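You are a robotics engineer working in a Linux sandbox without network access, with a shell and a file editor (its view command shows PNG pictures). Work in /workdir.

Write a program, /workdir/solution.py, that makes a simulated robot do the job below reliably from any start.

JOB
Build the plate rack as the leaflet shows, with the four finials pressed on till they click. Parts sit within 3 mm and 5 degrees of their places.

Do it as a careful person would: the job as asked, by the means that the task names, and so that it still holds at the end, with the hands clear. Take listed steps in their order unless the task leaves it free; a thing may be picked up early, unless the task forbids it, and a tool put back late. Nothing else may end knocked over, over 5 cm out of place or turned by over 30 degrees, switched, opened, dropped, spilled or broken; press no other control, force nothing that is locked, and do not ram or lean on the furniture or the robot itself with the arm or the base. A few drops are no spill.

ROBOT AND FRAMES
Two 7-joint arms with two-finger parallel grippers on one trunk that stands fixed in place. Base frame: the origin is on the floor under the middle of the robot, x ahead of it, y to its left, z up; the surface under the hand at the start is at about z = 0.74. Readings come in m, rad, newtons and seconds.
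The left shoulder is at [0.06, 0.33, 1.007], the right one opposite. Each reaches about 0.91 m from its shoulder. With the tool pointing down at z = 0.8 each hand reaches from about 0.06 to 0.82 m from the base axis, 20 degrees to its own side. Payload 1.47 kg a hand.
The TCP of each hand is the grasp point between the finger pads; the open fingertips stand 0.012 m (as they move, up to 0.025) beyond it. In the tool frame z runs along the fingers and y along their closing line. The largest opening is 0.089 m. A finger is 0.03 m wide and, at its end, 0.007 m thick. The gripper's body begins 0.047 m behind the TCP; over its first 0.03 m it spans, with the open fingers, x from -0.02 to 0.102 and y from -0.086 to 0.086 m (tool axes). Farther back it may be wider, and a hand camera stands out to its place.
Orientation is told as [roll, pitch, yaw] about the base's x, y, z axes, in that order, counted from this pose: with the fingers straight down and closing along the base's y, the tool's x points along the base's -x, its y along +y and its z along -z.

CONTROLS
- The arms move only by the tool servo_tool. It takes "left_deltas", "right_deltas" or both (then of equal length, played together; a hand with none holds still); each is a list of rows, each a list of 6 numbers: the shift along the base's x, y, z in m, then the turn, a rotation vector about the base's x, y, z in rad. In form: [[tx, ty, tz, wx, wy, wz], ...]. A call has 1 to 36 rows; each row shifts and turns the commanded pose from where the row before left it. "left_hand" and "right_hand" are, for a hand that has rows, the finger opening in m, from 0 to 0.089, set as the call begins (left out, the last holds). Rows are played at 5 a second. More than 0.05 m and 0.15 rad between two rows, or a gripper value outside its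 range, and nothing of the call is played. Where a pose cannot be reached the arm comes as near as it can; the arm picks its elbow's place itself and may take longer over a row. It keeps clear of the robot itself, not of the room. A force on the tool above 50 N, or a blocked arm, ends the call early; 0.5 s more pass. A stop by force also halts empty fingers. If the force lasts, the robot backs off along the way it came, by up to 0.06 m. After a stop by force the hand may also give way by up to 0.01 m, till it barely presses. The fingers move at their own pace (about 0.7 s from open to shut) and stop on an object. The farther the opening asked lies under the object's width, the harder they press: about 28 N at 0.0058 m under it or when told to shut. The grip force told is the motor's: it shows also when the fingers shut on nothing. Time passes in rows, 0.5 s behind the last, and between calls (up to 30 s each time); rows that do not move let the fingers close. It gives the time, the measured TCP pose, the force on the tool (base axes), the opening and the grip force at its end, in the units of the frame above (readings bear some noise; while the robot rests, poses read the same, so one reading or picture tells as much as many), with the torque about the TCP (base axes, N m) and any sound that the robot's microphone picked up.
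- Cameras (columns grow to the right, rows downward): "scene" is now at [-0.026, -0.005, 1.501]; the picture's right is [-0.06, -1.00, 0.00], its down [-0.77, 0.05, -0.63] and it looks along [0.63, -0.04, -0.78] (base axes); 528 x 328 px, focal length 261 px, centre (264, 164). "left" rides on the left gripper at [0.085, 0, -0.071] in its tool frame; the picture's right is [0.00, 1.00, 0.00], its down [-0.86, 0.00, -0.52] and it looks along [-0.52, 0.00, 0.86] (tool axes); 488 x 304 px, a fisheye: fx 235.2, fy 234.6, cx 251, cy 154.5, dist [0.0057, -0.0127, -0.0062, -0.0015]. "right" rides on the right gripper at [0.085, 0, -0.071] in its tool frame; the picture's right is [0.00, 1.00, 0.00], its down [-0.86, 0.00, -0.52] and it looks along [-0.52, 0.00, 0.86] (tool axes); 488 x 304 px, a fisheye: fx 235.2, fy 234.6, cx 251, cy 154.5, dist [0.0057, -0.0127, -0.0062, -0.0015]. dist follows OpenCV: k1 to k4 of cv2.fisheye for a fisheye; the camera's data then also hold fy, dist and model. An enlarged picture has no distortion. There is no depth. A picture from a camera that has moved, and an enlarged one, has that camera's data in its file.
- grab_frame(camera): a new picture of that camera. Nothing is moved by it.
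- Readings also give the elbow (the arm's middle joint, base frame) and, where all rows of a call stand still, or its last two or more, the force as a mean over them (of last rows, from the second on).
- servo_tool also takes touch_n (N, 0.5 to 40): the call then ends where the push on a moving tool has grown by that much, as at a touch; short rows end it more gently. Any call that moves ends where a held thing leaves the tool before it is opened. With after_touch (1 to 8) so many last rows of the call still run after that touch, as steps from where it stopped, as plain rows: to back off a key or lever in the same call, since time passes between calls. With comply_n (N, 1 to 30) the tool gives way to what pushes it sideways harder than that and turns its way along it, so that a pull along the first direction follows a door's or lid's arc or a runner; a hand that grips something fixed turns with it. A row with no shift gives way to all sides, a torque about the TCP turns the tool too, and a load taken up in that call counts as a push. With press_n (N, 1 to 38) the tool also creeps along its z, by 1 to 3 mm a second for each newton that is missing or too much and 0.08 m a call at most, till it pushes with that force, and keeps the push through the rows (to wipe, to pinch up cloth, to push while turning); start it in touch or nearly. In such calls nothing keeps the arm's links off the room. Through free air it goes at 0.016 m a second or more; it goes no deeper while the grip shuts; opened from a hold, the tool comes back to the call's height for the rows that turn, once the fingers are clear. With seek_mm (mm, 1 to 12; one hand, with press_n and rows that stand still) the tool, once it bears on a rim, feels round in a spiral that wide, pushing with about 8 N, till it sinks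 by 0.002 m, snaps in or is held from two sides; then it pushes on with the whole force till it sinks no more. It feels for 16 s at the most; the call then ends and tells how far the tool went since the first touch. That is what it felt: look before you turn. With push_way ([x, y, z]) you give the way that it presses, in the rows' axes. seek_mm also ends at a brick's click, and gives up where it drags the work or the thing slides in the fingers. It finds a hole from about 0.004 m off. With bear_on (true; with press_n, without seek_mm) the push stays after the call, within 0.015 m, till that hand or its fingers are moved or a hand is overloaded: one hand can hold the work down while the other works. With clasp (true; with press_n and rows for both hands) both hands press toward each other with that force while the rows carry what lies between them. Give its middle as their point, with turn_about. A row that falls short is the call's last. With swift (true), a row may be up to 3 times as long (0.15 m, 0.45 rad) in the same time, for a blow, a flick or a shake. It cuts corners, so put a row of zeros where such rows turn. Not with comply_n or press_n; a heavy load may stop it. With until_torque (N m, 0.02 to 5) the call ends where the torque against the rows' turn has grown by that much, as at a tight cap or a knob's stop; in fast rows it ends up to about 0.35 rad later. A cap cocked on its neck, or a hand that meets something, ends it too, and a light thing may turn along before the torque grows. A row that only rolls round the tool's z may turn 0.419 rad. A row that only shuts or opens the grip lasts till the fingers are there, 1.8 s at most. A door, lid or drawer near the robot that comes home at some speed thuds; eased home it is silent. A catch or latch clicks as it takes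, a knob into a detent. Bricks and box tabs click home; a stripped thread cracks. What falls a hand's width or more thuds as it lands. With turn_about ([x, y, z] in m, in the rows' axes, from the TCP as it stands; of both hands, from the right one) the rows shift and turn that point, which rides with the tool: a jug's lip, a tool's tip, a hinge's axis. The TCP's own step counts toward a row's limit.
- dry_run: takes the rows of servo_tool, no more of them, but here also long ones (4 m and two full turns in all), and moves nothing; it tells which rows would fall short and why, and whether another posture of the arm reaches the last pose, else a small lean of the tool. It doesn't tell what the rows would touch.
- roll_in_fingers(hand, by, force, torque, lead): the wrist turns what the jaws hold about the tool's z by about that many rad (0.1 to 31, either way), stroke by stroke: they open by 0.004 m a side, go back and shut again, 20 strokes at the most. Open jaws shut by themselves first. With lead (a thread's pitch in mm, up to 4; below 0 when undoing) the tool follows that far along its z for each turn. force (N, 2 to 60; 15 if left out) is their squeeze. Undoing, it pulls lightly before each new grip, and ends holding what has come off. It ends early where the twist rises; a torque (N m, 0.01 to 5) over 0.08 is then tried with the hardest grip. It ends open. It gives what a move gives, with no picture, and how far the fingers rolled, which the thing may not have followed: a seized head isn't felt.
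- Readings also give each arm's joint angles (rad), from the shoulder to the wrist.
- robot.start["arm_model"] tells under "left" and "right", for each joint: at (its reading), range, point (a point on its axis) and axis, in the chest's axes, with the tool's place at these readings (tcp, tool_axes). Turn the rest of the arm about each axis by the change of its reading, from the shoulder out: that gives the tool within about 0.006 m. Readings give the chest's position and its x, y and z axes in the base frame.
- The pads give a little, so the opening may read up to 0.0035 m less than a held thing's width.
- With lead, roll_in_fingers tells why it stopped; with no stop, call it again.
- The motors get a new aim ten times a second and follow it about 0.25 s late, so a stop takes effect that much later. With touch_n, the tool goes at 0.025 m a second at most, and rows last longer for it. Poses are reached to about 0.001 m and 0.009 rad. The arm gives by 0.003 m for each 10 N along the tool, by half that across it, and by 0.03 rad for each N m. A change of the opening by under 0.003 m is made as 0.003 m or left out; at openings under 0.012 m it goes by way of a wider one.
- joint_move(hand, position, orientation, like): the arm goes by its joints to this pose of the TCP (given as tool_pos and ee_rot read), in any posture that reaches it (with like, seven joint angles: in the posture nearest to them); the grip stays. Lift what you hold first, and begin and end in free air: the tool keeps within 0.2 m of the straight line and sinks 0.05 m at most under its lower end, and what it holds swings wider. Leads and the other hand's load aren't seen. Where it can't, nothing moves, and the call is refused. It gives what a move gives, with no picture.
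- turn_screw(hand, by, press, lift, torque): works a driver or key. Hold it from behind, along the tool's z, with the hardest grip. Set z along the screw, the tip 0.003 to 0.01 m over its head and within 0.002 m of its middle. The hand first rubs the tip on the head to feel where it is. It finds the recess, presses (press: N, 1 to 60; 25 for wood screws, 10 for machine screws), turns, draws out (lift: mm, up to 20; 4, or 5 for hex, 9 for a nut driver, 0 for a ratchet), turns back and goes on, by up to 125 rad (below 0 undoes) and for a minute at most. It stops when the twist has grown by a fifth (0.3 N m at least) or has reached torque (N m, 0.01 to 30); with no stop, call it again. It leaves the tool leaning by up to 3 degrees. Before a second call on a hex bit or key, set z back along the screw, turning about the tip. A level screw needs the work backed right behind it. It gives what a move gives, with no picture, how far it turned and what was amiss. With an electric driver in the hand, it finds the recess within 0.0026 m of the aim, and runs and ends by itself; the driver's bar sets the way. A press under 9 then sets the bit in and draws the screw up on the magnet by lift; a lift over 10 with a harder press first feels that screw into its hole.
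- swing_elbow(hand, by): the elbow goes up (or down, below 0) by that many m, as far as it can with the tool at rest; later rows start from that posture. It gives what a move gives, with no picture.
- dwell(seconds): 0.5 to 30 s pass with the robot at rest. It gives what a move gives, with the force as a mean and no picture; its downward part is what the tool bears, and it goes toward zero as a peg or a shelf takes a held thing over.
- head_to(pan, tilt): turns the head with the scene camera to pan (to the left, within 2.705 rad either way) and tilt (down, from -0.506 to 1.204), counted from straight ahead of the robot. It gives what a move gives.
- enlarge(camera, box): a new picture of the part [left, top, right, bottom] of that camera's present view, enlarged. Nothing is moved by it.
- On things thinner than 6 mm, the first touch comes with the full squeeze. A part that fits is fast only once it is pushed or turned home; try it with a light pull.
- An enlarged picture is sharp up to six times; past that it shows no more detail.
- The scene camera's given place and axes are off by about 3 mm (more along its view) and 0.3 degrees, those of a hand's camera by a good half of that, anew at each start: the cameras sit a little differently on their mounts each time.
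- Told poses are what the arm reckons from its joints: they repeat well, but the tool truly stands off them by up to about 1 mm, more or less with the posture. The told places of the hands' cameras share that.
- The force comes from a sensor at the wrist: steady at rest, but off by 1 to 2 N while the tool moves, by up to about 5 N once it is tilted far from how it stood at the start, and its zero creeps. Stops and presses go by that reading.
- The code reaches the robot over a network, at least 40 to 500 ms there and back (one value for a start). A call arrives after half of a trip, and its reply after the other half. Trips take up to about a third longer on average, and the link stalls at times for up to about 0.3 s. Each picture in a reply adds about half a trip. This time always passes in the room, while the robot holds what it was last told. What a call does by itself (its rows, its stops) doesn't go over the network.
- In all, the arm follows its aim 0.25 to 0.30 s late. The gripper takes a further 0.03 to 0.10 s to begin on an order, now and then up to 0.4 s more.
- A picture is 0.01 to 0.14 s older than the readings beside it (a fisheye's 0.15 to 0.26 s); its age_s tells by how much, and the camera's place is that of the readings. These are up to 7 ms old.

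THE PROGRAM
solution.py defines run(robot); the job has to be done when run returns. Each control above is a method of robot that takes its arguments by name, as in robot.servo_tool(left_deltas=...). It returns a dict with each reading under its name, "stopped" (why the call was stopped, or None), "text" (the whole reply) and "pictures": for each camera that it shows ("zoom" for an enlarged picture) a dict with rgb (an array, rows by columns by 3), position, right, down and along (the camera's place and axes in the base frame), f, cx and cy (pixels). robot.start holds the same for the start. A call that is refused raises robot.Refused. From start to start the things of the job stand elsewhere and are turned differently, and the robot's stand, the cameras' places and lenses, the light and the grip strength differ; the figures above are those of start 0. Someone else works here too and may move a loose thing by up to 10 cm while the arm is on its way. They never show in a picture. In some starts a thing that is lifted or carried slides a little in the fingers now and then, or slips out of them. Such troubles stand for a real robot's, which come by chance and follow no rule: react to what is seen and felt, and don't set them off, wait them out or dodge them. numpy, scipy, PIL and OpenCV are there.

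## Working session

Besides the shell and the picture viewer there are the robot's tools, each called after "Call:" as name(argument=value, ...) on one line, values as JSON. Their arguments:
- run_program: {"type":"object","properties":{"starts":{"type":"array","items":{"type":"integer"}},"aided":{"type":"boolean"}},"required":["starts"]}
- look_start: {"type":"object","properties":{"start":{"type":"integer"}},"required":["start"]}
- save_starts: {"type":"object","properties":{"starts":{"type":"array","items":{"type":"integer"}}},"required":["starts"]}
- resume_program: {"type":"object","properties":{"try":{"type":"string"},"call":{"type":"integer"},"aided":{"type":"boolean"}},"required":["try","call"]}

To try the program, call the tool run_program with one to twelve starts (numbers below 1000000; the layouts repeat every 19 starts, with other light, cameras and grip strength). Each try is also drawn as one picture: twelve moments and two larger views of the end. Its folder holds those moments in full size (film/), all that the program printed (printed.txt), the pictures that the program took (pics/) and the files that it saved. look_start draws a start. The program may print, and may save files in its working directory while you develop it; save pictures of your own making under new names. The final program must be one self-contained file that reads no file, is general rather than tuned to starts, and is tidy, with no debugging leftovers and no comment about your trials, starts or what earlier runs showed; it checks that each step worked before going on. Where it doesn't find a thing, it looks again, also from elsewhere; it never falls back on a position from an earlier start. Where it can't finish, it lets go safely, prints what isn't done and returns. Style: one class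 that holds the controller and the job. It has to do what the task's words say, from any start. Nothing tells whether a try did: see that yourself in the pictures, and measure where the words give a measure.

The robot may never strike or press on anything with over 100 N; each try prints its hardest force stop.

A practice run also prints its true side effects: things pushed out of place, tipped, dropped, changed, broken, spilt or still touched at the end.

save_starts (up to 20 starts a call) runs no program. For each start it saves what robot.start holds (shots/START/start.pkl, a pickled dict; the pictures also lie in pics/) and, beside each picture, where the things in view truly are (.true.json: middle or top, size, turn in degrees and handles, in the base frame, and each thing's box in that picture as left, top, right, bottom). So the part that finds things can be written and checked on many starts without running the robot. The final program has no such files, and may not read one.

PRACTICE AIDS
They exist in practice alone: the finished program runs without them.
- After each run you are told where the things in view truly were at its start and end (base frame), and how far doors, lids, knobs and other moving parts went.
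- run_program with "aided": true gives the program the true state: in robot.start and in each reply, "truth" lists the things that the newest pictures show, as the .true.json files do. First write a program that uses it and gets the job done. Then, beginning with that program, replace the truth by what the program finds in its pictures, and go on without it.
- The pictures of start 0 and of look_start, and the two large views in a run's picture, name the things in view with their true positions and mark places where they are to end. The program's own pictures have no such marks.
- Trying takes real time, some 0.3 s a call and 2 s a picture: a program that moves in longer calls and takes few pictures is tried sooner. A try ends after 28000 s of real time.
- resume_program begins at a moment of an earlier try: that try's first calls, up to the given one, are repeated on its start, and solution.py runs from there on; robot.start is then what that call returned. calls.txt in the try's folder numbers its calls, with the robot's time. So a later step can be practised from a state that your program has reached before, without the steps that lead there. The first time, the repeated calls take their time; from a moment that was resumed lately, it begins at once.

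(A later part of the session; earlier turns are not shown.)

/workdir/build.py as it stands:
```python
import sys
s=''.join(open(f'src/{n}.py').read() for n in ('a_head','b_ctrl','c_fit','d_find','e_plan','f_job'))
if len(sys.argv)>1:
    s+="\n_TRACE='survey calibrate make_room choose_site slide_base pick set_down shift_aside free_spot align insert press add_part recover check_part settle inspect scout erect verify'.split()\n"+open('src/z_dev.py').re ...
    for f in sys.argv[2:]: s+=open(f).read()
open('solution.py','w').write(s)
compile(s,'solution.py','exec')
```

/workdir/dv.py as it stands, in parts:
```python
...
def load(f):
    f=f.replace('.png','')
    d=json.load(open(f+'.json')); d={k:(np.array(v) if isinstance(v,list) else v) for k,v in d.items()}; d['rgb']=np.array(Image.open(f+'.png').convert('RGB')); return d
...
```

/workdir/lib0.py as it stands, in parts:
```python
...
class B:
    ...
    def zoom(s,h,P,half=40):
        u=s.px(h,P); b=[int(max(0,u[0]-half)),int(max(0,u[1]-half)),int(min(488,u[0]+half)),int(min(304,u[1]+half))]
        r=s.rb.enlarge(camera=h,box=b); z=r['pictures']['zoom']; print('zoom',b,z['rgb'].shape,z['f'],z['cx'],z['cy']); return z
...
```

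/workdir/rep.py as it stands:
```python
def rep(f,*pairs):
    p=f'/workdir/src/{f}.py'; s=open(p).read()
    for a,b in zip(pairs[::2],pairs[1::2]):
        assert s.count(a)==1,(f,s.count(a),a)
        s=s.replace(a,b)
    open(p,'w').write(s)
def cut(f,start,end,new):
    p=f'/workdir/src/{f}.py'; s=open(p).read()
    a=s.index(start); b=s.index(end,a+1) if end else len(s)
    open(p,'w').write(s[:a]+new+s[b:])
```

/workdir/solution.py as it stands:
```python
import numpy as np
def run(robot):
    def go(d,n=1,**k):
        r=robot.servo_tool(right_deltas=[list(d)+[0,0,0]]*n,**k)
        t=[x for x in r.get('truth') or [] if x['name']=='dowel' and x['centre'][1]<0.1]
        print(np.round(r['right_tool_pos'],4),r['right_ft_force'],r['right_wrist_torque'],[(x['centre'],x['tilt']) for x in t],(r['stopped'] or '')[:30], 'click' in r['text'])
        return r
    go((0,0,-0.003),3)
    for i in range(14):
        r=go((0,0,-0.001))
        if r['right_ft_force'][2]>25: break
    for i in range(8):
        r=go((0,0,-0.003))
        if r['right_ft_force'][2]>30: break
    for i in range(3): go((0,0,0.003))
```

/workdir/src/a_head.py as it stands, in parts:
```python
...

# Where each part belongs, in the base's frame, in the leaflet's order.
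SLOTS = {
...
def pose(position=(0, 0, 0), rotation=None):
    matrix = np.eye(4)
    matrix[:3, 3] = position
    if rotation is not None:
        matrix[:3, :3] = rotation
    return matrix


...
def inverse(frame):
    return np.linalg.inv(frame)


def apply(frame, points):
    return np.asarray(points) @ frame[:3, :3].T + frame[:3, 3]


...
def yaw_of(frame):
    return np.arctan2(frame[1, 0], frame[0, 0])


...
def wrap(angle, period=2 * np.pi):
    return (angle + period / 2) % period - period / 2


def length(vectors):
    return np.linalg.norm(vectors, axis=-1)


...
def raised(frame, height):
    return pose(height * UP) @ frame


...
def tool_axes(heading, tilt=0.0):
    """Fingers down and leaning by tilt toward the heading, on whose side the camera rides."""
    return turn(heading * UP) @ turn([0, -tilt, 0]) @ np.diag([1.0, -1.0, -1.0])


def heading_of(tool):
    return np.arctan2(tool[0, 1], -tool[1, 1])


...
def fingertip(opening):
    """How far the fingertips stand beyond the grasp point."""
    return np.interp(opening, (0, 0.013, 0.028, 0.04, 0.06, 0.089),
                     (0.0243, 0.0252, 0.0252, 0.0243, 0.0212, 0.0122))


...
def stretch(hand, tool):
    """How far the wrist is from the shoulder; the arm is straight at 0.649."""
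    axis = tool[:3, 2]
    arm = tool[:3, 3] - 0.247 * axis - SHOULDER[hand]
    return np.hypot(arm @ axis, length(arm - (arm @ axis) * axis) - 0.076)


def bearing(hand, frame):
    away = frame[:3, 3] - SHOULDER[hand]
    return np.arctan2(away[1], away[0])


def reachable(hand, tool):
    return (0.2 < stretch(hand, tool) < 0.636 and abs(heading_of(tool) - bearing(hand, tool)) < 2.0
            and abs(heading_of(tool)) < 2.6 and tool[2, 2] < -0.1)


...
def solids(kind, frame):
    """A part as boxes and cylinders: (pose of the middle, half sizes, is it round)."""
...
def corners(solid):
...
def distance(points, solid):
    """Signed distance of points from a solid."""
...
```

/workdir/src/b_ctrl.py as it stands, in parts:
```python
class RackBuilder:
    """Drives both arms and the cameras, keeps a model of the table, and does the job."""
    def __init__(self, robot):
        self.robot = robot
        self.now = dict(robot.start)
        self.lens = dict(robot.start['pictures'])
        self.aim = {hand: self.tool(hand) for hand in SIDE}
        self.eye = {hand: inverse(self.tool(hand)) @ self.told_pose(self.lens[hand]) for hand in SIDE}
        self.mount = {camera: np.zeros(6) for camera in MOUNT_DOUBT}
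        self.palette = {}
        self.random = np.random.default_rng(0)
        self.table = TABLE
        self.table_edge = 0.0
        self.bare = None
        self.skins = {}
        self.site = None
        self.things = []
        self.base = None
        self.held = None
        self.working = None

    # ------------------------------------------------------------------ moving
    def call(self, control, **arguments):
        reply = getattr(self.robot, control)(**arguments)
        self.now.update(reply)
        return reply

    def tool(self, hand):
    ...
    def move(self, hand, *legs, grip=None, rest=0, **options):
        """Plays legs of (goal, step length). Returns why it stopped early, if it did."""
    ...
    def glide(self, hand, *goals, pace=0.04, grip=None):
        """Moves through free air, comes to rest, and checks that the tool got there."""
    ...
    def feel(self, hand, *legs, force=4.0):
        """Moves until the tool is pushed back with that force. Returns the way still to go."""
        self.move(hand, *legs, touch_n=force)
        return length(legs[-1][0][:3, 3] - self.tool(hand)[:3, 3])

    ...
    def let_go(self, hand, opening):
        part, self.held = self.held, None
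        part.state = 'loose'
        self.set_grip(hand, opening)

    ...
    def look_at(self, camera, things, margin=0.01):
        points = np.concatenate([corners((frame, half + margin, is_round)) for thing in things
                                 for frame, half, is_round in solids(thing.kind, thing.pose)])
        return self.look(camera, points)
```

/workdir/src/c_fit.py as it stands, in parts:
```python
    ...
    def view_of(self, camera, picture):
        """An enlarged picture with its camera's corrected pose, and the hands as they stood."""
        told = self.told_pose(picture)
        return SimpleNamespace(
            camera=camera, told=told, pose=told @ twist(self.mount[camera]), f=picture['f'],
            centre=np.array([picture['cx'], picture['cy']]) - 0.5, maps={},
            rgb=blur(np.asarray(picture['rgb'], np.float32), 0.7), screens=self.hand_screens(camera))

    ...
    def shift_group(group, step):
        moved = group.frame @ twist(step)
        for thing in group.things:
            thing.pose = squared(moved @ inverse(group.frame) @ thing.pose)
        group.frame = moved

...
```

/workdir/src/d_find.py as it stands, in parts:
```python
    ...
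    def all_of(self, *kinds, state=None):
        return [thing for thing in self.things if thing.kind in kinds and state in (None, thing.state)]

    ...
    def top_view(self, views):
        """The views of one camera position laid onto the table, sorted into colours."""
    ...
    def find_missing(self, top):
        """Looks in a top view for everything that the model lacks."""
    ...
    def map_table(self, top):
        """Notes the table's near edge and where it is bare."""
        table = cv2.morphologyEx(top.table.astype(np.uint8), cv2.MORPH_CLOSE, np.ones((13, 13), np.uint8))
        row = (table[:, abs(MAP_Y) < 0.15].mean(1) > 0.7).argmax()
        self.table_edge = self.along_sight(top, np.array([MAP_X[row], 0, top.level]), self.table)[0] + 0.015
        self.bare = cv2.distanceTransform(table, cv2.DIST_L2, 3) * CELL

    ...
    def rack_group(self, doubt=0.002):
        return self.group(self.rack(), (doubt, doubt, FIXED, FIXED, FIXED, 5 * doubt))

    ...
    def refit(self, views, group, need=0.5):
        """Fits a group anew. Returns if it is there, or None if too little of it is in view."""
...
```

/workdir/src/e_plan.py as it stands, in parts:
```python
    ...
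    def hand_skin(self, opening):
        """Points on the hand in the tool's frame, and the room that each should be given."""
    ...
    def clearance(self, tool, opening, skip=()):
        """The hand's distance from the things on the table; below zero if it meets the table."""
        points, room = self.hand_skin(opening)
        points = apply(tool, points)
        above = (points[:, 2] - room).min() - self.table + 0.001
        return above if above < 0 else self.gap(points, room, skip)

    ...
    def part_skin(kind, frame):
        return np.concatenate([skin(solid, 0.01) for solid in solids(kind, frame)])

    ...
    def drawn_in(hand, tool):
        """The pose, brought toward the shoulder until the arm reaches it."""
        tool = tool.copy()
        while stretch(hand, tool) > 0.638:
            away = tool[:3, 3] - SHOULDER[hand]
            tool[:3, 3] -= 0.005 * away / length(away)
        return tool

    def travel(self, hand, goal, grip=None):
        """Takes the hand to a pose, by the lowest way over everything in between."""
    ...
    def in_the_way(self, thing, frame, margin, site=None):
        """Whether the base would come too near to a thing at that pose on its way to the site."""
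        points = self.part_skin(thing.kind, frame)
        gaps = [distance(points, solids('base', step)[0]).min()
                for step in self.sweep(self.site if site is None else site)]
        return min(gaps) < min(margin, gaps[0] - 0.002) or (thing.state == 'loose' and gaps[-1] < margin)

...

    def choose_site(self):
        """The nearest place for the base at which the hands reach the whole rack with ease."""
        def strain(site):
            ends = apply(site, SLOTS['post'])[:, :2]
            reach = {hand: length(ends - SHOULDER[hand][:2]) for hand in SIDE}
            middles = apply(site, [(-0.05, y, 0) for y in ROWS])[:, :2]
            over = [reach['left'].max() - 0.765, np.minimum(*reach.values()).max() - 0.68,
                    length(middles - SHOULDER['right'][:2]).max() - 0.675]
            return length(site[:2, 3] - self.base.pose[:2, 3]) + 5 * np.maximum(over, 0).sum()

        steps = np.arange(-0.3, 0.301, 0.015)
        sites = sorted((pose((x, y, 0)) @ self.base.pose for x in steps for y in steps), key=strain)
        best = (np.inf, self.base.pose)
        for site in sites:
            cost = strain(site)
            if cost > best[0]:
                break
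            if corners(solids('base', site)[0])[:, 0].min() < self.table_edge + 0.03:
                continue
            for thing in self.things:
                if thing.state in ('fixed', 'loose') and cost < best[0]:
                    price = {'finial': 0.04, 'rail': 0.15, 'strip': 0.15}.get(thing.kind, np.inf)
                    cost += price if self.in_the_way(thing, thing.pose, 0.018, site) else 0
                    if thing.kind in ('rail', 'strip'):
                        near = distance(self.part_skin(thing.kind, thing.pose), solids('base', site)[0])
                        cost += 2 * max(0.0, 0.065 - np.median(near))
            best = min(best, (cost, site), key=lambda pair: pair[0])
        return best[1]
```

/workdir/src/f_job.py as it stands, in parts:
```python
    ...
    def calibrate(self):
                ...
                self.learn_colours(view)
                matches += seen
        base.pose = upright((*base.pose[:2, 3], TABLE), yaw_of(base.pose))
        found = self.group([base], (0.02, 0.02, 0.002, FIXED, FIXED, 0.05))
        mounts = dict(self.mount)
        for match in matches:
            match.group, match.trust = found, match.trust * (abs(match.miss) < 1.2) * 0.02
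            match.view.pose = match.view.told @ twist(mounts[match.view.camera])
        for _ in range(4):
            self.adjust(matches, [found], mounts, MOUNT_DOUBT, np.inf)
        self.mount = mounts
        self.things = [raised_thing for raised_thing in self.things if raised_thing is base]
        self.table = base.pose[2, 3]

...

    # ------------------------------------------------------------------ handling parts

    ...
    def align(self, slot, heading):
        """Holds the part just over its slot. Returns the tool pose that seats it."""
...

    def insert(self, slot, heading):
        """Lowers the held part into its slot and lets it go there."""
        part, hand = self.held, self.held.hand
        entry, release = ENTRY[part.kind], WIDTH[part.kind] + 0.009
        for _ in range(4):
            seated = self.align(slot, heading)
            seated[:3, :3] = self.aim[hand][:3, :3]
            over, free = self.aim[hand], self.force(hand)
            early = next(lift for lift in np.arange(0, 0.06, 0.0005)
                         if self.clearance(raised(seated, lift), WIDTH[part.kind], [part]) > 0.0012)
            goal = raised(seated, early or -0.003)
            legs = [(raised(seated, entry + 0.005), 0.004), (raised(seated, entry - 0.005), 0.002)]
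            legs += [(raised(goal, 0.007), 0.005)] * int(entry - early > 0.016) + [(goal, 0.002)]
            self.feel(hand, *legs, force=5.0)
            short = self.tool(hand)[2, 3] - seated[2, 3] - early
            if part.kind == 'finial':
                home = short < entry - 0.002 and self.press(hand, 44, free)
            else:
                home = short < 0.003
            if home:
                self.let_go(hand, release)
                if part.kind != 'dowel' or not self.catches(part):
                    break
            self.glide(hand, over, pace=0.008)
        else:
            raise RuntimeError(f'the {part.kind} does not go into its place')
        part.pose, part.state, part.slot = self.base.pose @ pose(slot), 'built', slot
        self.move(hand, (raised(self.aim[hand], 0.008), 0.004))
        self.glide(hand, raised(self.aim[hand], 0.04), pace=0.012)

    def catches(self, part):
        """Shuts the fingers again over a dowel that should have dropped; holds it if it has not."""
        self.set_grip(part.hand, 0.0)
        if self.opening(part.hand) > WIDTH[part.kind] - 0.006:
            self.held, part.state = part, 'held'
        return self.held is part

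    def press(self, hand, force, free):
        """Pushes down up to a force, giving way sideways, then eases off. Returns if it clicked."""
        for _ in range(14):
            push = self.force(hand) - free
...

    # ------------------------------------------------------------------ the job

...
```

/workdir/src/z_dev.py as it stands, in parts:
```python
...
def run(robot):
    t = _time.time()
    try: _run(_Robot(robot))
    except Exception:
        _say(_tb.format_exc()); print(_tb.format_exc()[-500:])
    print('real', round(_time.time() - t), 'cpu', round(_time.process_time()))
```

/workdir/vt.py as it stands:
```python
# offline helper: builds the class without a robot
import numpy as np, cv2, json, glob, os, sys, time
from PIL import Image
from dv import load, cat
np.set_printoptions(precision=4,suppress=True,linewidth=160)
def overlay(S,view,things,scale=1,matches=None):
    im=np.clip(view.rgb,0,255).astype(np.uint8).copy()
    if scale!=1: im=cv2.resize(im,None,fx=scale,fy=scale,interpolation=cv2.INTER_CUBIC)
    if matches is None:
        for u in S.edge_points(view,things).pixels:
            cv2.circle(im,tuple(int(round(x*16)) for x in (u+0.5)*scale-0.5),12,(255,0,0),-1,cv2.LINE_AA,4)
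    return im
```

```bash
cd /workdir && cat > /tmp/e2.py <<'E'
import sys; sys.path.insert(0,'/workdir')
from rep import *
cut('e_plan',"    def choose_site(self",None,'''    def pusher(self, shift):
        """A hand and the pose from which its open fingers push an edge of the base that way."""
        half, way = np.array(BOARDS['base'][0]) / 2, self.base.pose[:3, :3].T @ shift / length(shift)
        axis = abs(way[:2]).argmax()
        if abs(way[axis]) < np.cos(0.4):
            return None
        edge = -way * half[axis] / abs(way[axis])
        edge[1 - axis] = np.clip(edge[1 - axis], 0.058 - half[1 - axis], half[1 - axis] - 0.058)
        outward = -np.sign(way[axis]) * self.base.pose[:3, axis]
        points, board = self.hand_skin(0.089)[0], solids('base', self.base.pose)[0]
        for tilt, side in itertools.product(np.arange(0, 0.9, 0.1), (1, -1)):
            heading = np.arctan2(side * outward[1], side * outward[0])
            tool = pose(apply(self.base.pose, edge), tool_axes(heading, tilt))
            tool = raised(tool, self.table + 0.006 - apply(tool, points)[:, 2].min())
            while distance(apply(tool, points), board).min() < 0.005:
                tool = pose(0.002 * outward) @ tool
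            path = [raised(tool, 0.05)] + [pose(share * shift) @ tool for share in np.linspace(0, 1, 5)]
            for hand in sorted(SIDE, key=lambda hand: stretch(hand, tool)):
                if all(reachable(hand, step) and stretch(hand, step) < 0.62
                       and self.clearance(step, 0.089, self.all_of('base', 'finial')) > 0.004
                       for step in path) and self.clearance(tool, 0.089, [self.base]) > 0.004:
                    return hand, tool
        return None

    def choose_site(self):
        """The nearest place for the base at which the hands reach the whole rack with ease."""
        def strain(site):
            ends = apply(site, SLOTS['post'])[:, :2]
            reach = {hand: length(ends - SHOULDER[hand][:2]) for hand in SIDE}
            middles = apply(site, [(-0.05, y, 0) for y in ROWS])[:, :2]
            over = [reach['left'].max() - 0.765, np.minimum(*reach.values()).max() - 0.68,
                    length(middles - SHOULDER['right'][:2]).max() - 0.675]
            shift = length(site[:2, 3] - self.base.pose[:2, 3])
            return shift + 0.08 * (shift > 0) + 5 * np.maximum(over, 0).sum()

        steps = 0.015 * np.arange(-20, 21)
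        sites = sorted((pose((x, y, 0)) @ self.base.pose for x in steps for y in steps), key=strain)
        best = (np.inf, self.base.pose)
        for site in sites:
            cost, shift = strain(site), site[:3, 3] - self.base.pose[:3, 3]
            if cost > best[0]:
                break
            if shift.any() and corners(solids('base', site)[0])[:, 0].min() < self.table_edge + 0.03:
                continue
            for thing in self.things:
                if thing.state in ('fixed', 'loose') and cost < best[0]:
                    price = {'finial': 0.04, 'rail': 0.15, 'strip': 0.15}.get(thing.kind, 2.0)
                    cost += price if self.in_the_way(thing, thing.pose, 0.018, site) else 0
                    if thing.kind in ('rail', 'strip'):
                        near = distance(self.part_skin(thing.kind, thing.pose), solids('base', site)[0])
                        cost += 2 * max(0.0, 0.065 - np.median(near))
            if cost < best[0] and (not shift.any() or self.pusher(shift)):
                best = (cost, site)
        return best[1]
''')
rep('e_plan',"        return min(gaps) < min(margin, gaps[0] - 0.002) or (thing.state == 'loose' and gaps[-1] < margin)",
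"        return (min(gaps) < min(margin, gaps[0] - 0.002)\n                or (thing.state == 'loose' and gaps[-1] < margin))")
cut('f_job',"        for _ in range(4):\n            if length(self.site","    # ------------------------------------------------------------------ handling",'''        shift = self.site[:3, 3] - self.base.pose[:3, 3]
        if length(shift) > 0.005:
            self.slide_base(shift)
        if length(self.site[:2, 3] - self.base.pose[:2, 3]) > 0.025:
            raise RuntimeError('the base did not slide to its site')
        self.site = self.base.pose

    def slide_base(self, shift):
        """Sets the open fingers against an edge of the base and pushes it along."""
        stand = self.pusher(shift)
        if stand is None:
            raise RuntimeError('no hand gets at the base')
        hand, behind = stand
        self.use(hand)
        self.travel(hand, raised(behind, 0.05), grip=0.089)
        was = self.base.pose
        if (not self.refit([self.look_at('scene', [self.base], 0.03)], self.rack_group(0.004))
                or length(self.base.pose[:3, 3] - was[:3, 3]) > 0.004):
            raise RuntimeError('the base is not where it was seen')
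        if self.feel(hand, (raised(behind, 0.024), 0.005), (behind, 0.003)) > 0.003:
            raise RuntimeError('the fingers met something on their way behind the base')
        way = shift / length(shift)
        self.feel(hand, (pose(0.012 * way) @ behind, 0.003), (pose(shift + 0.007 * way) @ behind, 0.005),
                  force=14.0)
        moved = (self.tool(hand)[:3, 3] - behind[:3, 3]) @ way - 0.006
        self.shift_group(self.rack_group(), np.r_[self.base.pose[:3, :3].T @ way * moved, 0, 0, 0])
        self.move(hand, (pose(-0.008 * way) @ self.aim[hand], 0.004))
        self.glide(hand, self.drawn_in(hand, raised(self.aim[hand], 0.06)), pace=0.012)
        views = [self.look_at(camera, [self.base], 0.03) for camera in (hand, 'scene')]
        if not self.refit(views, self.rack_group(0.008)):
            raise RuntimeError('the base did not follow the fingers')

''')
cut('f_job',"    def insert(self","    # ------------------------------------------------------------------ the job",'''    def insert(self, slot, heading):
        """Lowers the held part into its slot and lets it go there."""
        part, hand = self.held, self.held.hand
        for _ in range(4):
            seated = self.align(slot, heading)
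            over = self.aim[hand]
            if self.lower(pose(seated[:3, 3], over[:3, :3])):
                break
            self.glide(hand, over, pace=0.008)
        else:
            raise RuntimeError(f'the {part.kind} does not go into its place')
        self.ease(hand)
        self.let_go(hand, WIDTH[part.kind] + 0.009)
        self.move(hand, (raised(self.aim[hand], 0.008), 0.004), (raised(self.aim[hand], 0.04), 0.012))
        self.drive_home(part, slot)

    def lower(self, seated):
        """Feels the held part onto the rack and pushes it down. Returns if it has gone in."""
        part, hand = self.held, self.held.hand
        entry, free = ENTRY[part.kind], self.force(hand)
        early = next(lift for lift in np.arange(0, 0.06, 0.0005)
                     if self.clearance(raised(seated, lift), WIDTH[part.kind], [part]) > 0.0012)

        def depth():
            return seated[2, 3] + entry - self.tool(hand)[2, 3]

        goal = raised(seated, early - 0.003)
        legs = [(raised(seated, entry + 0.005), 0.004), (raised(seated, entry - 0.005), 0.002)]
        legs += [(raised(goal, 0.007), 0.005)] * int(entry - early > 0.016) + [(goal, 0.002)]
        self.feel(hand, *legs, force=5.0)
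        if part.kind == 'finial':
            self.press(hand, 44, free)
            return self.clicked or depth() > entry - 0.003
        if part.kind == 'dowel':
            self.feel(hand, (goal, 0.005), force=30.0)
            return depth() > 0.008
        if 0.003 < depth() < entry - early - 0.002:
            self.feel(hand, (raised(goal, -0.003), 0.003), force=15.0)
        return depth() > entry - early - 0.003

    def press(self, hand, force, free):
        """Pushes down until it clicks or has that force, giving way sideways."""
        self.clicked = False
        for _ in range(14):
            push = self.force(hand) - free
            if self.clicked or push[2] > force - 1.5:
                return
            step = np.r_[0.0003 * push[:2], -np.clip(0.0003 * (force - push[2]), 0.0005, 0.003)]
            self.move(hand, (pose(step) @ self.aim[hand], 0.004))

    def ease(self, hand):
        """Takes the push off the tool without moving it."""
        here = pose(self.tool(hand)[:3, 3], self.aim[hand][:3, :3])
        if length(here[:3, 3] - self.aim[hand][:3, 3]) > 0.002:
            self.move(hand, (here, 0.005))

    def drive_home(self, part, slot):
        """Finishes a part that stands in its slot: a snug one is pushed down with the fingertips."""
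        place = self.base.pose @ pose(slot)
        if part.kind == 'dowel' or (part.kind == 'finial' and not self.clicked):
            self.tamp(part, place)
        part.pose, part.state, part.slot = place, 'built', slot

    def tamp(self, part, place):
        """Presses on a part's top with the shut fingers until it is down at its place."""
        top = apply(place, TURNED[part.kind][-1, 1] * UP)
        proud = max(part.pose[2, 3] - place[2, 3], 0.0)
        hands = sorted(SIDE, key=lambda hand: hand != self.working)
        for (hand, tilt), off in itertools.product(
                sorted(itertools.product(hands, (0, 0.2, 0.35, 0.5, 0.65)),
                       key=lambda way: way[1] + 0.6 * (way[0] != hands[0])), (0, -0.6, 0.6)):
            axes = tool_axes(bearing(hand, place) + off, tilt)
            down = pose(top - axes @ (-0.0135 * (tilt > 0 and part.kind == 'dowel'), 0, fingertip(0)), axes)
            over = raised(down, proud + 0.012)
            if (reachable(hand, over) and stretch(hand, over) < 0.615
                    and self.clearance(raised(down, 0.004), 0.0, [part]) > 0.002):
                break
        else:
            raise RuntimeError(f'no hand can press on the {part.kind}')
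        self.use(hand)
        self.travel(hand, over, grip=0.0)
        free = self.force(hand)
        self.feel(hand, (raised(down, -0.01), 0.003), force=28.0 if part.kind == 'dowel' else 4.0)
        if part.kind == 'finial' or self.tool(hand)[2, 3] - down[2, 3] > 0.002:
            self.press(hand, 46, free)
        short = self.tool(hand)[2, 3] - down[2, 3]
        self.ease(hand)
        self.move(hand, (raised(down, 0.03 + short), 0.01))
        part.pose = raised(place, short)
        if short > 0.0025 and not (part.kind == 'finial' and self.clicked):
            raise RuntimeError(f'the {part.kind} does not go down')

''')
rep('b_ctrl',"        self.now.update(reply)\n","        self.now.update(reply)\n        self.clicked |= 'click' in reply['text']\n",
"        self.held = None\n        self.working","        self.held = None\n        self.clicked = False\n        self.working")
E
python3 /tmp/e2.py && sed -i "s/ settle inspect/ tamp lower settle inspect/" build.py && python3 build.py dev && cat t5.py | head -40
```

```text
from vt import *
import pickle
exec(''.join(open(f'src/{n}.py').read() for n in ('a_head','b_ctrl','c_fit','d_find','e_plan','f_job')))
for k in map(int,sys.argv[1:]):
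    S=RackBuilder(SimpleNamespace(start=pickle.load(open(f'shots/{k}/start.pkl','rb'))))
    S.hand_screens=lambda c:[]
    vs=[S.view_of('scene',load(f)) for f in [f'data/s{k}/005_scene.png']+sorted(glob.glob(f'data/s{k}/*zoom.png'))]
    top=S.top_view(vs); top.views=vs[1:]; S.map_table(top); S.find_missing(top)
    t=time.time(); S.site=S.choose_site(); t1=time.time()-t
    out=[]
    for part in S.all_of('rail','strip','finial'):
        w=S.in_the_way(part,part.pose,0.018); u=S.usable(part,part.pose)
        if w or not u:
            try: spot,plan=S.free_spot(part); to=f"{spot[:2,3].round(2)}{plan.hand[0]}{plan.cost:.1f}"
            except RuntimeError: spot=part.pose; to='NONE'
            out.append(f"{part.kind[:3]}{'W' if w else ''}{'' if u else 'U'}{part.pose[:2,3].round(2)}->{to}"); part.pose=spot
    print(k,f'edge {S.table_edge:.2f} nf{len(S.all_of("finial"))}',S.base.pose[:2,3].round(2),'shift',(S.site-S.base.pose)[:2,3].round(3),f'{t1:.0f}s {time.time()-t:.0f}s',' '.join(out),flush=True)
```

```bash
cd /workdir && cat > t6.py <<'E'
from vt import *
import pickle, os
exec(''.join(open(f'src/{n}.py').read() for n in ('a_head','b_ctrl','c_fit','d_find','e_plan','f_job')))
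def world(k):
    S=RackBuilder(SimpleNamespace(start=pickle.load(open(f'shots/{k}/start.pkl','rb'))))
    S.hand_screens=lambda c:[]
    f=f'data/w{k}.pkl'
    if not os.path.exists(f):
        vs=[S.view_of('scene',load(f)) for f in [f'data/s{k}/005_scene.png']+sorted(glob.glob(f'data/s{k}/*zoom.png'))]
        top=S.top_view(vs); top.views=vs[1:]; S.map_table(top); S.find_missing(top)
        pickle.dump((S.things,S.bare,S.table_edge),open(f,'wb'))
    S.things,S.bare,S.table_edge=pickle.load(open(f,'rb')); S.base=S.all_of('base')[0]
    return S
if __name__=='__main__':
  for k in map(int,sys.argv[1:]):
    S=world(k)
    t=time.time(); S.site=S.choose_site(); t1=time.time()-t
    sh=(S.site-S.base.pose)[:3,3]
    p=S.pusher(sh) if sh.any() else None
    ends=apply(S.site,SLOTS['post'])[:,:2]; R={h:length(ends-SHOULDER[h][:2]) for h in SIDE}
    mid=length(apply(S.site,[(-0.05,y,0) for y in ROWS])[:,:2]-SHOULDER['right'][:2]).max()
    way=[t.kind[:3] for t in S.things if t.state in('fixed','loose') and S.in_the_way(t,t.pose,0.018)]
    print(k,S.base.pose[:2,3].round(2),round(np.degrees(yaw_of(S.base.pose))),'sh',sh[:2].round(3),p and (p[0][0],round(np.degrees(heading_of(p[1]))),round(np.degrees(np.arccos(-p[1][2,2])))),f"L{R['left'].max():.3f} min{np.minimum(*R.values()).max():.3f} mid{mid:.3f} {t1:.0f}s",*way,flush=True)
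E
(python3 t6.py 0 2 4 6 8 10 12 14 16 18 > /tmp/a.txt 2>&1 & python3 t6.py 1 3 5 7 9 11 13 15 17 > /tmp/b.txt 2>&1; wait); sort -n /tmp/a.txt /tmp/b.txt
```

```text
0 [0.69 0.  ] 91 sh [-0.06  0.  ] ('l', 1, 34) L0.770 min0.657 mid0.684 0s
1 [0.73 0.14] 93 sh [-0.195 -0.015] ('l', 3, 29) L0.623 min0.623 mid0.666 2s fin fin fin
2 [ 0.67 -0.05] 83 sh [-0.045  0.015] ('r', -7, 17) L0.772 min0.670 mid0.652 0s
3 [ 0.6  -0.08] 90 sh [-0.03  0.  ] ('r', 0, 0) L0.769 min0.624 mid0.594 0s
4 [0.69 0.11] 87 sh [-0.12  0.  ] ('l', -3, 17) L0.653 min0.637 mid0.680 1s fin fin
5 [0.69 0.11] 102 sh [-0.135 -0.03 ] ('l', 12, 17) L0.676 min0.644 mid0.668 1s fin fin
6 [0.7  0.13] 88 sh [-0.015 -0.06 ] ('l', 88, 0) L0.777 min0.724 mid0.758 9s fin
7 [0.61 0.07] 94 sh [0. 0.] None L0.717 min0.665 mid0.694 0s
8 [0.64 0.03] 84 sh [0. 0.] None L0.751 min0.665 mid0.690 0s
9 [0.75 0.11] 92 sh [-0.195  0.   ] ('l', 2, 40) L0.646 min0.636 mid0.675 1s fin fin fin
10 [0.7  0.14] 103 sh [-0.15  -0.045] ('l', 13, 17) L0.669 min0.650 mid0.674 1s fin fin fin
11 [0.71 0.16] 93 sh [-0.165 -0.045] ('l', 3, 23) L0.635 min0.632 mid0.671 0s fin
12 [ 0.71 -0.02] 110 sh [-0.165 -0.06 ] ('r', 20, 34) L0.764 min0.594 mid0.592 1s fin fin
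13 [0.63 0.11] 93 sh [-0.06  -0.015] ('l', 3, 0) L0.663 min0.639 mid0.676 0s fin fin
14 [ 0.73 -0.04] 78 sh [-0.12   0.015] ('r', -12, 46) L0.751 min0.668 mid0.639 0s fin
15 [0.62 0.11] 92 sh [0. 0.] None L0.704 min0.693 mid0.728 2s
16 [0.68 0.09] 92 sh [-0.135  0.03 ] ('l', 2, 17) L0.631 min0.631 mid0.673 2s rai fin
17 [ 0.71 -0.  ] 70 sh [-0.105  0.   ] ('l', -20, 40) L0.723 min0.679 mid0.637 0s fin
18 [0.75 0.11] 107 sh [-0.225  0.   ] ('l', 17, 46) L0.636 min0.636 mid0.665 1s fin fin fin fin
```

```bash
cd /workdir && cat > /tmp/t.py <<'E'
import sys; sys.path.insert(0,'/workdir')
from t6 import *
np.set_printoptions(precision=3,suppress=True)
for k in range(19):
    S=world(k); L=S.all_of('leaflet')[0]
    print(k, round(distance(apply(S.base.pose,[(0,-0.072,0)]),solids('leaflet',L.pose)[0])[0],3),round(np.degrees(yaw_of(L.pose))),end=' | ')
S=world(6); print(); print([(t.kind,t.pose[:2,3]) for t in S.things if t.kind not in('post','dowel')])
print(S.pusher(np.array([-0.12,-0.03,0])))
E
python3 /tmp/t.py
```

```text
0 0.184 -85 | 1 0.145 -94 | 2 0.072 -85 | 3 0.113 -94 | 4 0.159 -91 | 5 0.108 -79 | 6 0.029 -91 | 7 0.162 -82 | 8 0.054 -91 | 9 0.143 -76 | 10 0.181 -97 | 11 0.046 -88 | 12 0.066 -82 | 13 0.157 -88 | 14 0.064 -94 | 15 0.037 -94 | 16 0.181 -85 | 17 0.096 -88 | 18 0.094 -85 | 
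[('base', array([0.703, 0.127])), ('leaflet', array([0.808, 0.164])), ('holder', array([0.551, 0.395])), ('rail', array([ 0.58 , -0.379])), ('rail', array([ 0.548, -0.15 ])), ('strip', array([ 0.613, -0.244])), ('strip', array([ 0.613, -0.302])), ('batten', array([ 0.691, -0.213])), ('batten', array([ 0.523, -0.213])), ('finial', array([ 0.605, -0.057])), ('finial', array([0.566, 0.166])), ('finial', array([0.478, 0.178])), ('finial', array([0.486, 0.017]))]
None
```

```bash
cd /workdir && cat > /tmp/e3.py <<'E'
import sys; sys.path.insert(0,'/workdir')
from rep import *
cut('e_plan',"    def pusher(self","    def choose_site",'''    def tow_pose(self, shift):
        """A hand, and the pose that dips its fingers' corners into two holes of the base."""
        for tilt, row in itertools.product((0.6, 0.5, 0.75), sorted(ROWS, reverse=True)):
            spot = apply(self.base.pose, (0, row, 0.015))
            heading = wrap(yaw_of(self.base.pose) - np.pi / 2, np.pi)
            axes, ahead = tool_axes(heading, tilt), np.array([np.cos(heading), np.sin(heading), 0])
            corner = spot - 0.007 / np.tan(2 * tilt) * ahead
            tool = pose(corner - axes @ (-0.015, 0, fingertip(TOW_OPENING)), axes)
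            path = [raised(tool, 0.05)] + [pose(share * shift) @ tool for share in np.linspace(0, 1, 5)]
            for hand in sorted(SIDE, key=lambda hand: abs(stretch(hand, tool) - 0.55)):
                if all(reachable(hand, step) and stretch(hand, step) > 0.26
                       and self.clearance(step, TOW_OPENING, self.all_of('base', 'finial')) > 0.004
                       for step in path):
                    return hand, tool
        return None

''')
rep('e_plan',"self.pusher(shift)","self.tow_pose(shift)")
rep('a_head',"# Where each part belongs","TOW_OPENING = 0.043\n\n# Where each part belongs")
cut('f_job',"    def slide_base","    # ------------------------------------------------------------------ handling",'''    def slide_base(self, shift):
        """Hooks the fingertips into the base's holes and tows it along the table."""
        stand, was = self.tow_pose(shift), self.base.pose
        if stand is None:
            raise RuntimeError('no hand gets at the base')
        hand, hooked = stand
        self.use(hand)
        self.travel(hand, raised(hooked, 0.05), grip=TOW_OPENING)
        views = [self.look_at(camera, [self.base], 0.02) for camera in (hand, 'scene')]
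        if not self.refit(views, self.rack_group(0.004)):
            raise RuntimeError('the base is not where it was seen')
        hooked = self.base.pose @ inverse(was) @ hooked
        self.glide(hand, raised(hooked, 0.02), pace=0.012)
        if self.feel(hand, (raised(hooked, -0.004), 0.002), force=3.0) > 0.0075:
            raise RuntimeError('the fingers missed the holes of the base')
        start = self.aim[hand] = raised(self.aim[hand], -0.001)
        goal = pose(shift * (1 + 0.003 / length(shift))) @ start
        for _ in range(3):
            if self.feel(hand, (goal, 0.005), force=14.0) < 0.008:
                break
        moved = (self.tool(hand)[:3, 3] - start[:3, 3]) * (1, 1, 0)
        self.shift_group(self.rack_group(), np.r_[self.base.pose[:3, :3].T @ moved, 0, 0, 0])
        self.ease(hand)
        self.move(hand, (raised(self.aim[hand], 0.012), 0.004))
        self.glide(hand, self.drawn_in(hand, raised(self.aim[hand], 0.05)), pace=0.012)
        views = [self.look_at(camera, [self.base], 0.02) for camera in (hand, 'scene')]
        if not self.refit(views, self.rack_group(0.006)):
            raise RuntimeError('the base did not follow the fingers')

''')
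rep('f_job',"        start = self.aim[hand] = raised(self.aim[hand], -0.001)\n","        self.move(hand, (raised(self.aim[hand], -0.001), 0.002))\n        start = self.aim[hand]\n")
E
python3 /tmp/e3.py && sed -i 's/S.pusher/S.tow_pose/' t6.py && python3 t6.py $(seq 0 18) && python3 build.py dev
```

```text
0 [0.69 0.  ] 91 sh [-0.06  0.  ] ('r', 1, 34) L0.770 min0.657 mid0.684 0s
1 [0.73 0.14] 93 sh [-0.195 -0.015] ('r', 3, 34) L0.623 min0.623 mid0.666 2s fin fin fin
2 [ 0.67 -0.05] 83 sh [-0.045  0.03 ] ('l', -7, 34) L0.762 min0.665 mid0.658 0s
3 [ 0.6  -0.08] 90 sh [-0.03   0.015] ('l', 0, 34) L0.759 min0.618 mid0.599 0s
4 [0.69 0.11] 87 sh [-0.12  0.  ] ('r', -3, 34) L0.653 min0.637 mid0.680 1s fin fin
5 [0.69 0.11] 102 sh [-0.135 -0.03 ] ('r', 12, 34) L0.676 min0.644 mid0.668 1s fin fin
6 [0.7  0.13] 88 sh [-0.105 -0.06 ] ('r', -2, 34) L0.701 min0.642 mid0.680 1s fin fin
7 [0.61 0.07] 94 sh [-0.03   0.015] ('r', 4, 34) L0.684 min0.644 mid0.677 0s
8 [0.64 0.03] 84 sh [0. 0.] None L0.751 min0.665 mid0.690 0s
9 [0.75 0.11] 92 sh [-0.195  0.   ] ('r', 2, 34) L0.646 min0.636 mid0.675 1s fin fin fin
10 [0.7  0.14] 103 sh [-0.15  -0.045] ('r', 13, 34) L0.669 min0.650 mid0.674 1s fin fin fin
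11 [0.71 0.16] 93 sh [-0.165 -0.045] ('r', 3, 34) L0.635 min0.632 mid0.671 0s fin
12 [ 0.71 -0.02] 110 sh [-0.165 -0.06 ] ('l', 20, 34) L0.764 min0.594 mid0.592 1s fin fin
13 [0.63 0.11] 93 sh [-0.06  -0.015] ('r', 3, 34) L0.663 min0.639 mid0.676 0s fin fin
14 [ 0.73 -0.04] 78 sh [-0.12   0.015] ('l', -12, 34) L0.751 min0.668 mid0.639 0s fin
15 [0.62 0.11] 92 sh [-0.105  0.045] ('r', 2, 34) L0.591 min0.591 mid0.671 2s fin fin fin fin
16 [0.68 0.09] 92 sh [-0.135  0.03 ] ('r', 2, 34) L0.631 min0.631 mid0.673 2s rai fin
17 [ 0.71 -0.  ] 70 sh [-0.105  0.   ] ('r', -20, 34) L0.723 min0.679 mid0.637 0s fin
18 [0.75 0.11] 107 sh [-0.225  0.   ] ('r', 17, 34) L0.636 min0.636 mid0.665 1s fin fin fin fin
```

```bash
cd /workdir && sed -i 's/print(_tb.format_exc()\[-500:\])/print(_tb.format_exc()[-160:])/' src/z_dev.py && python3 build.py dev
```

```text
(no output)
```

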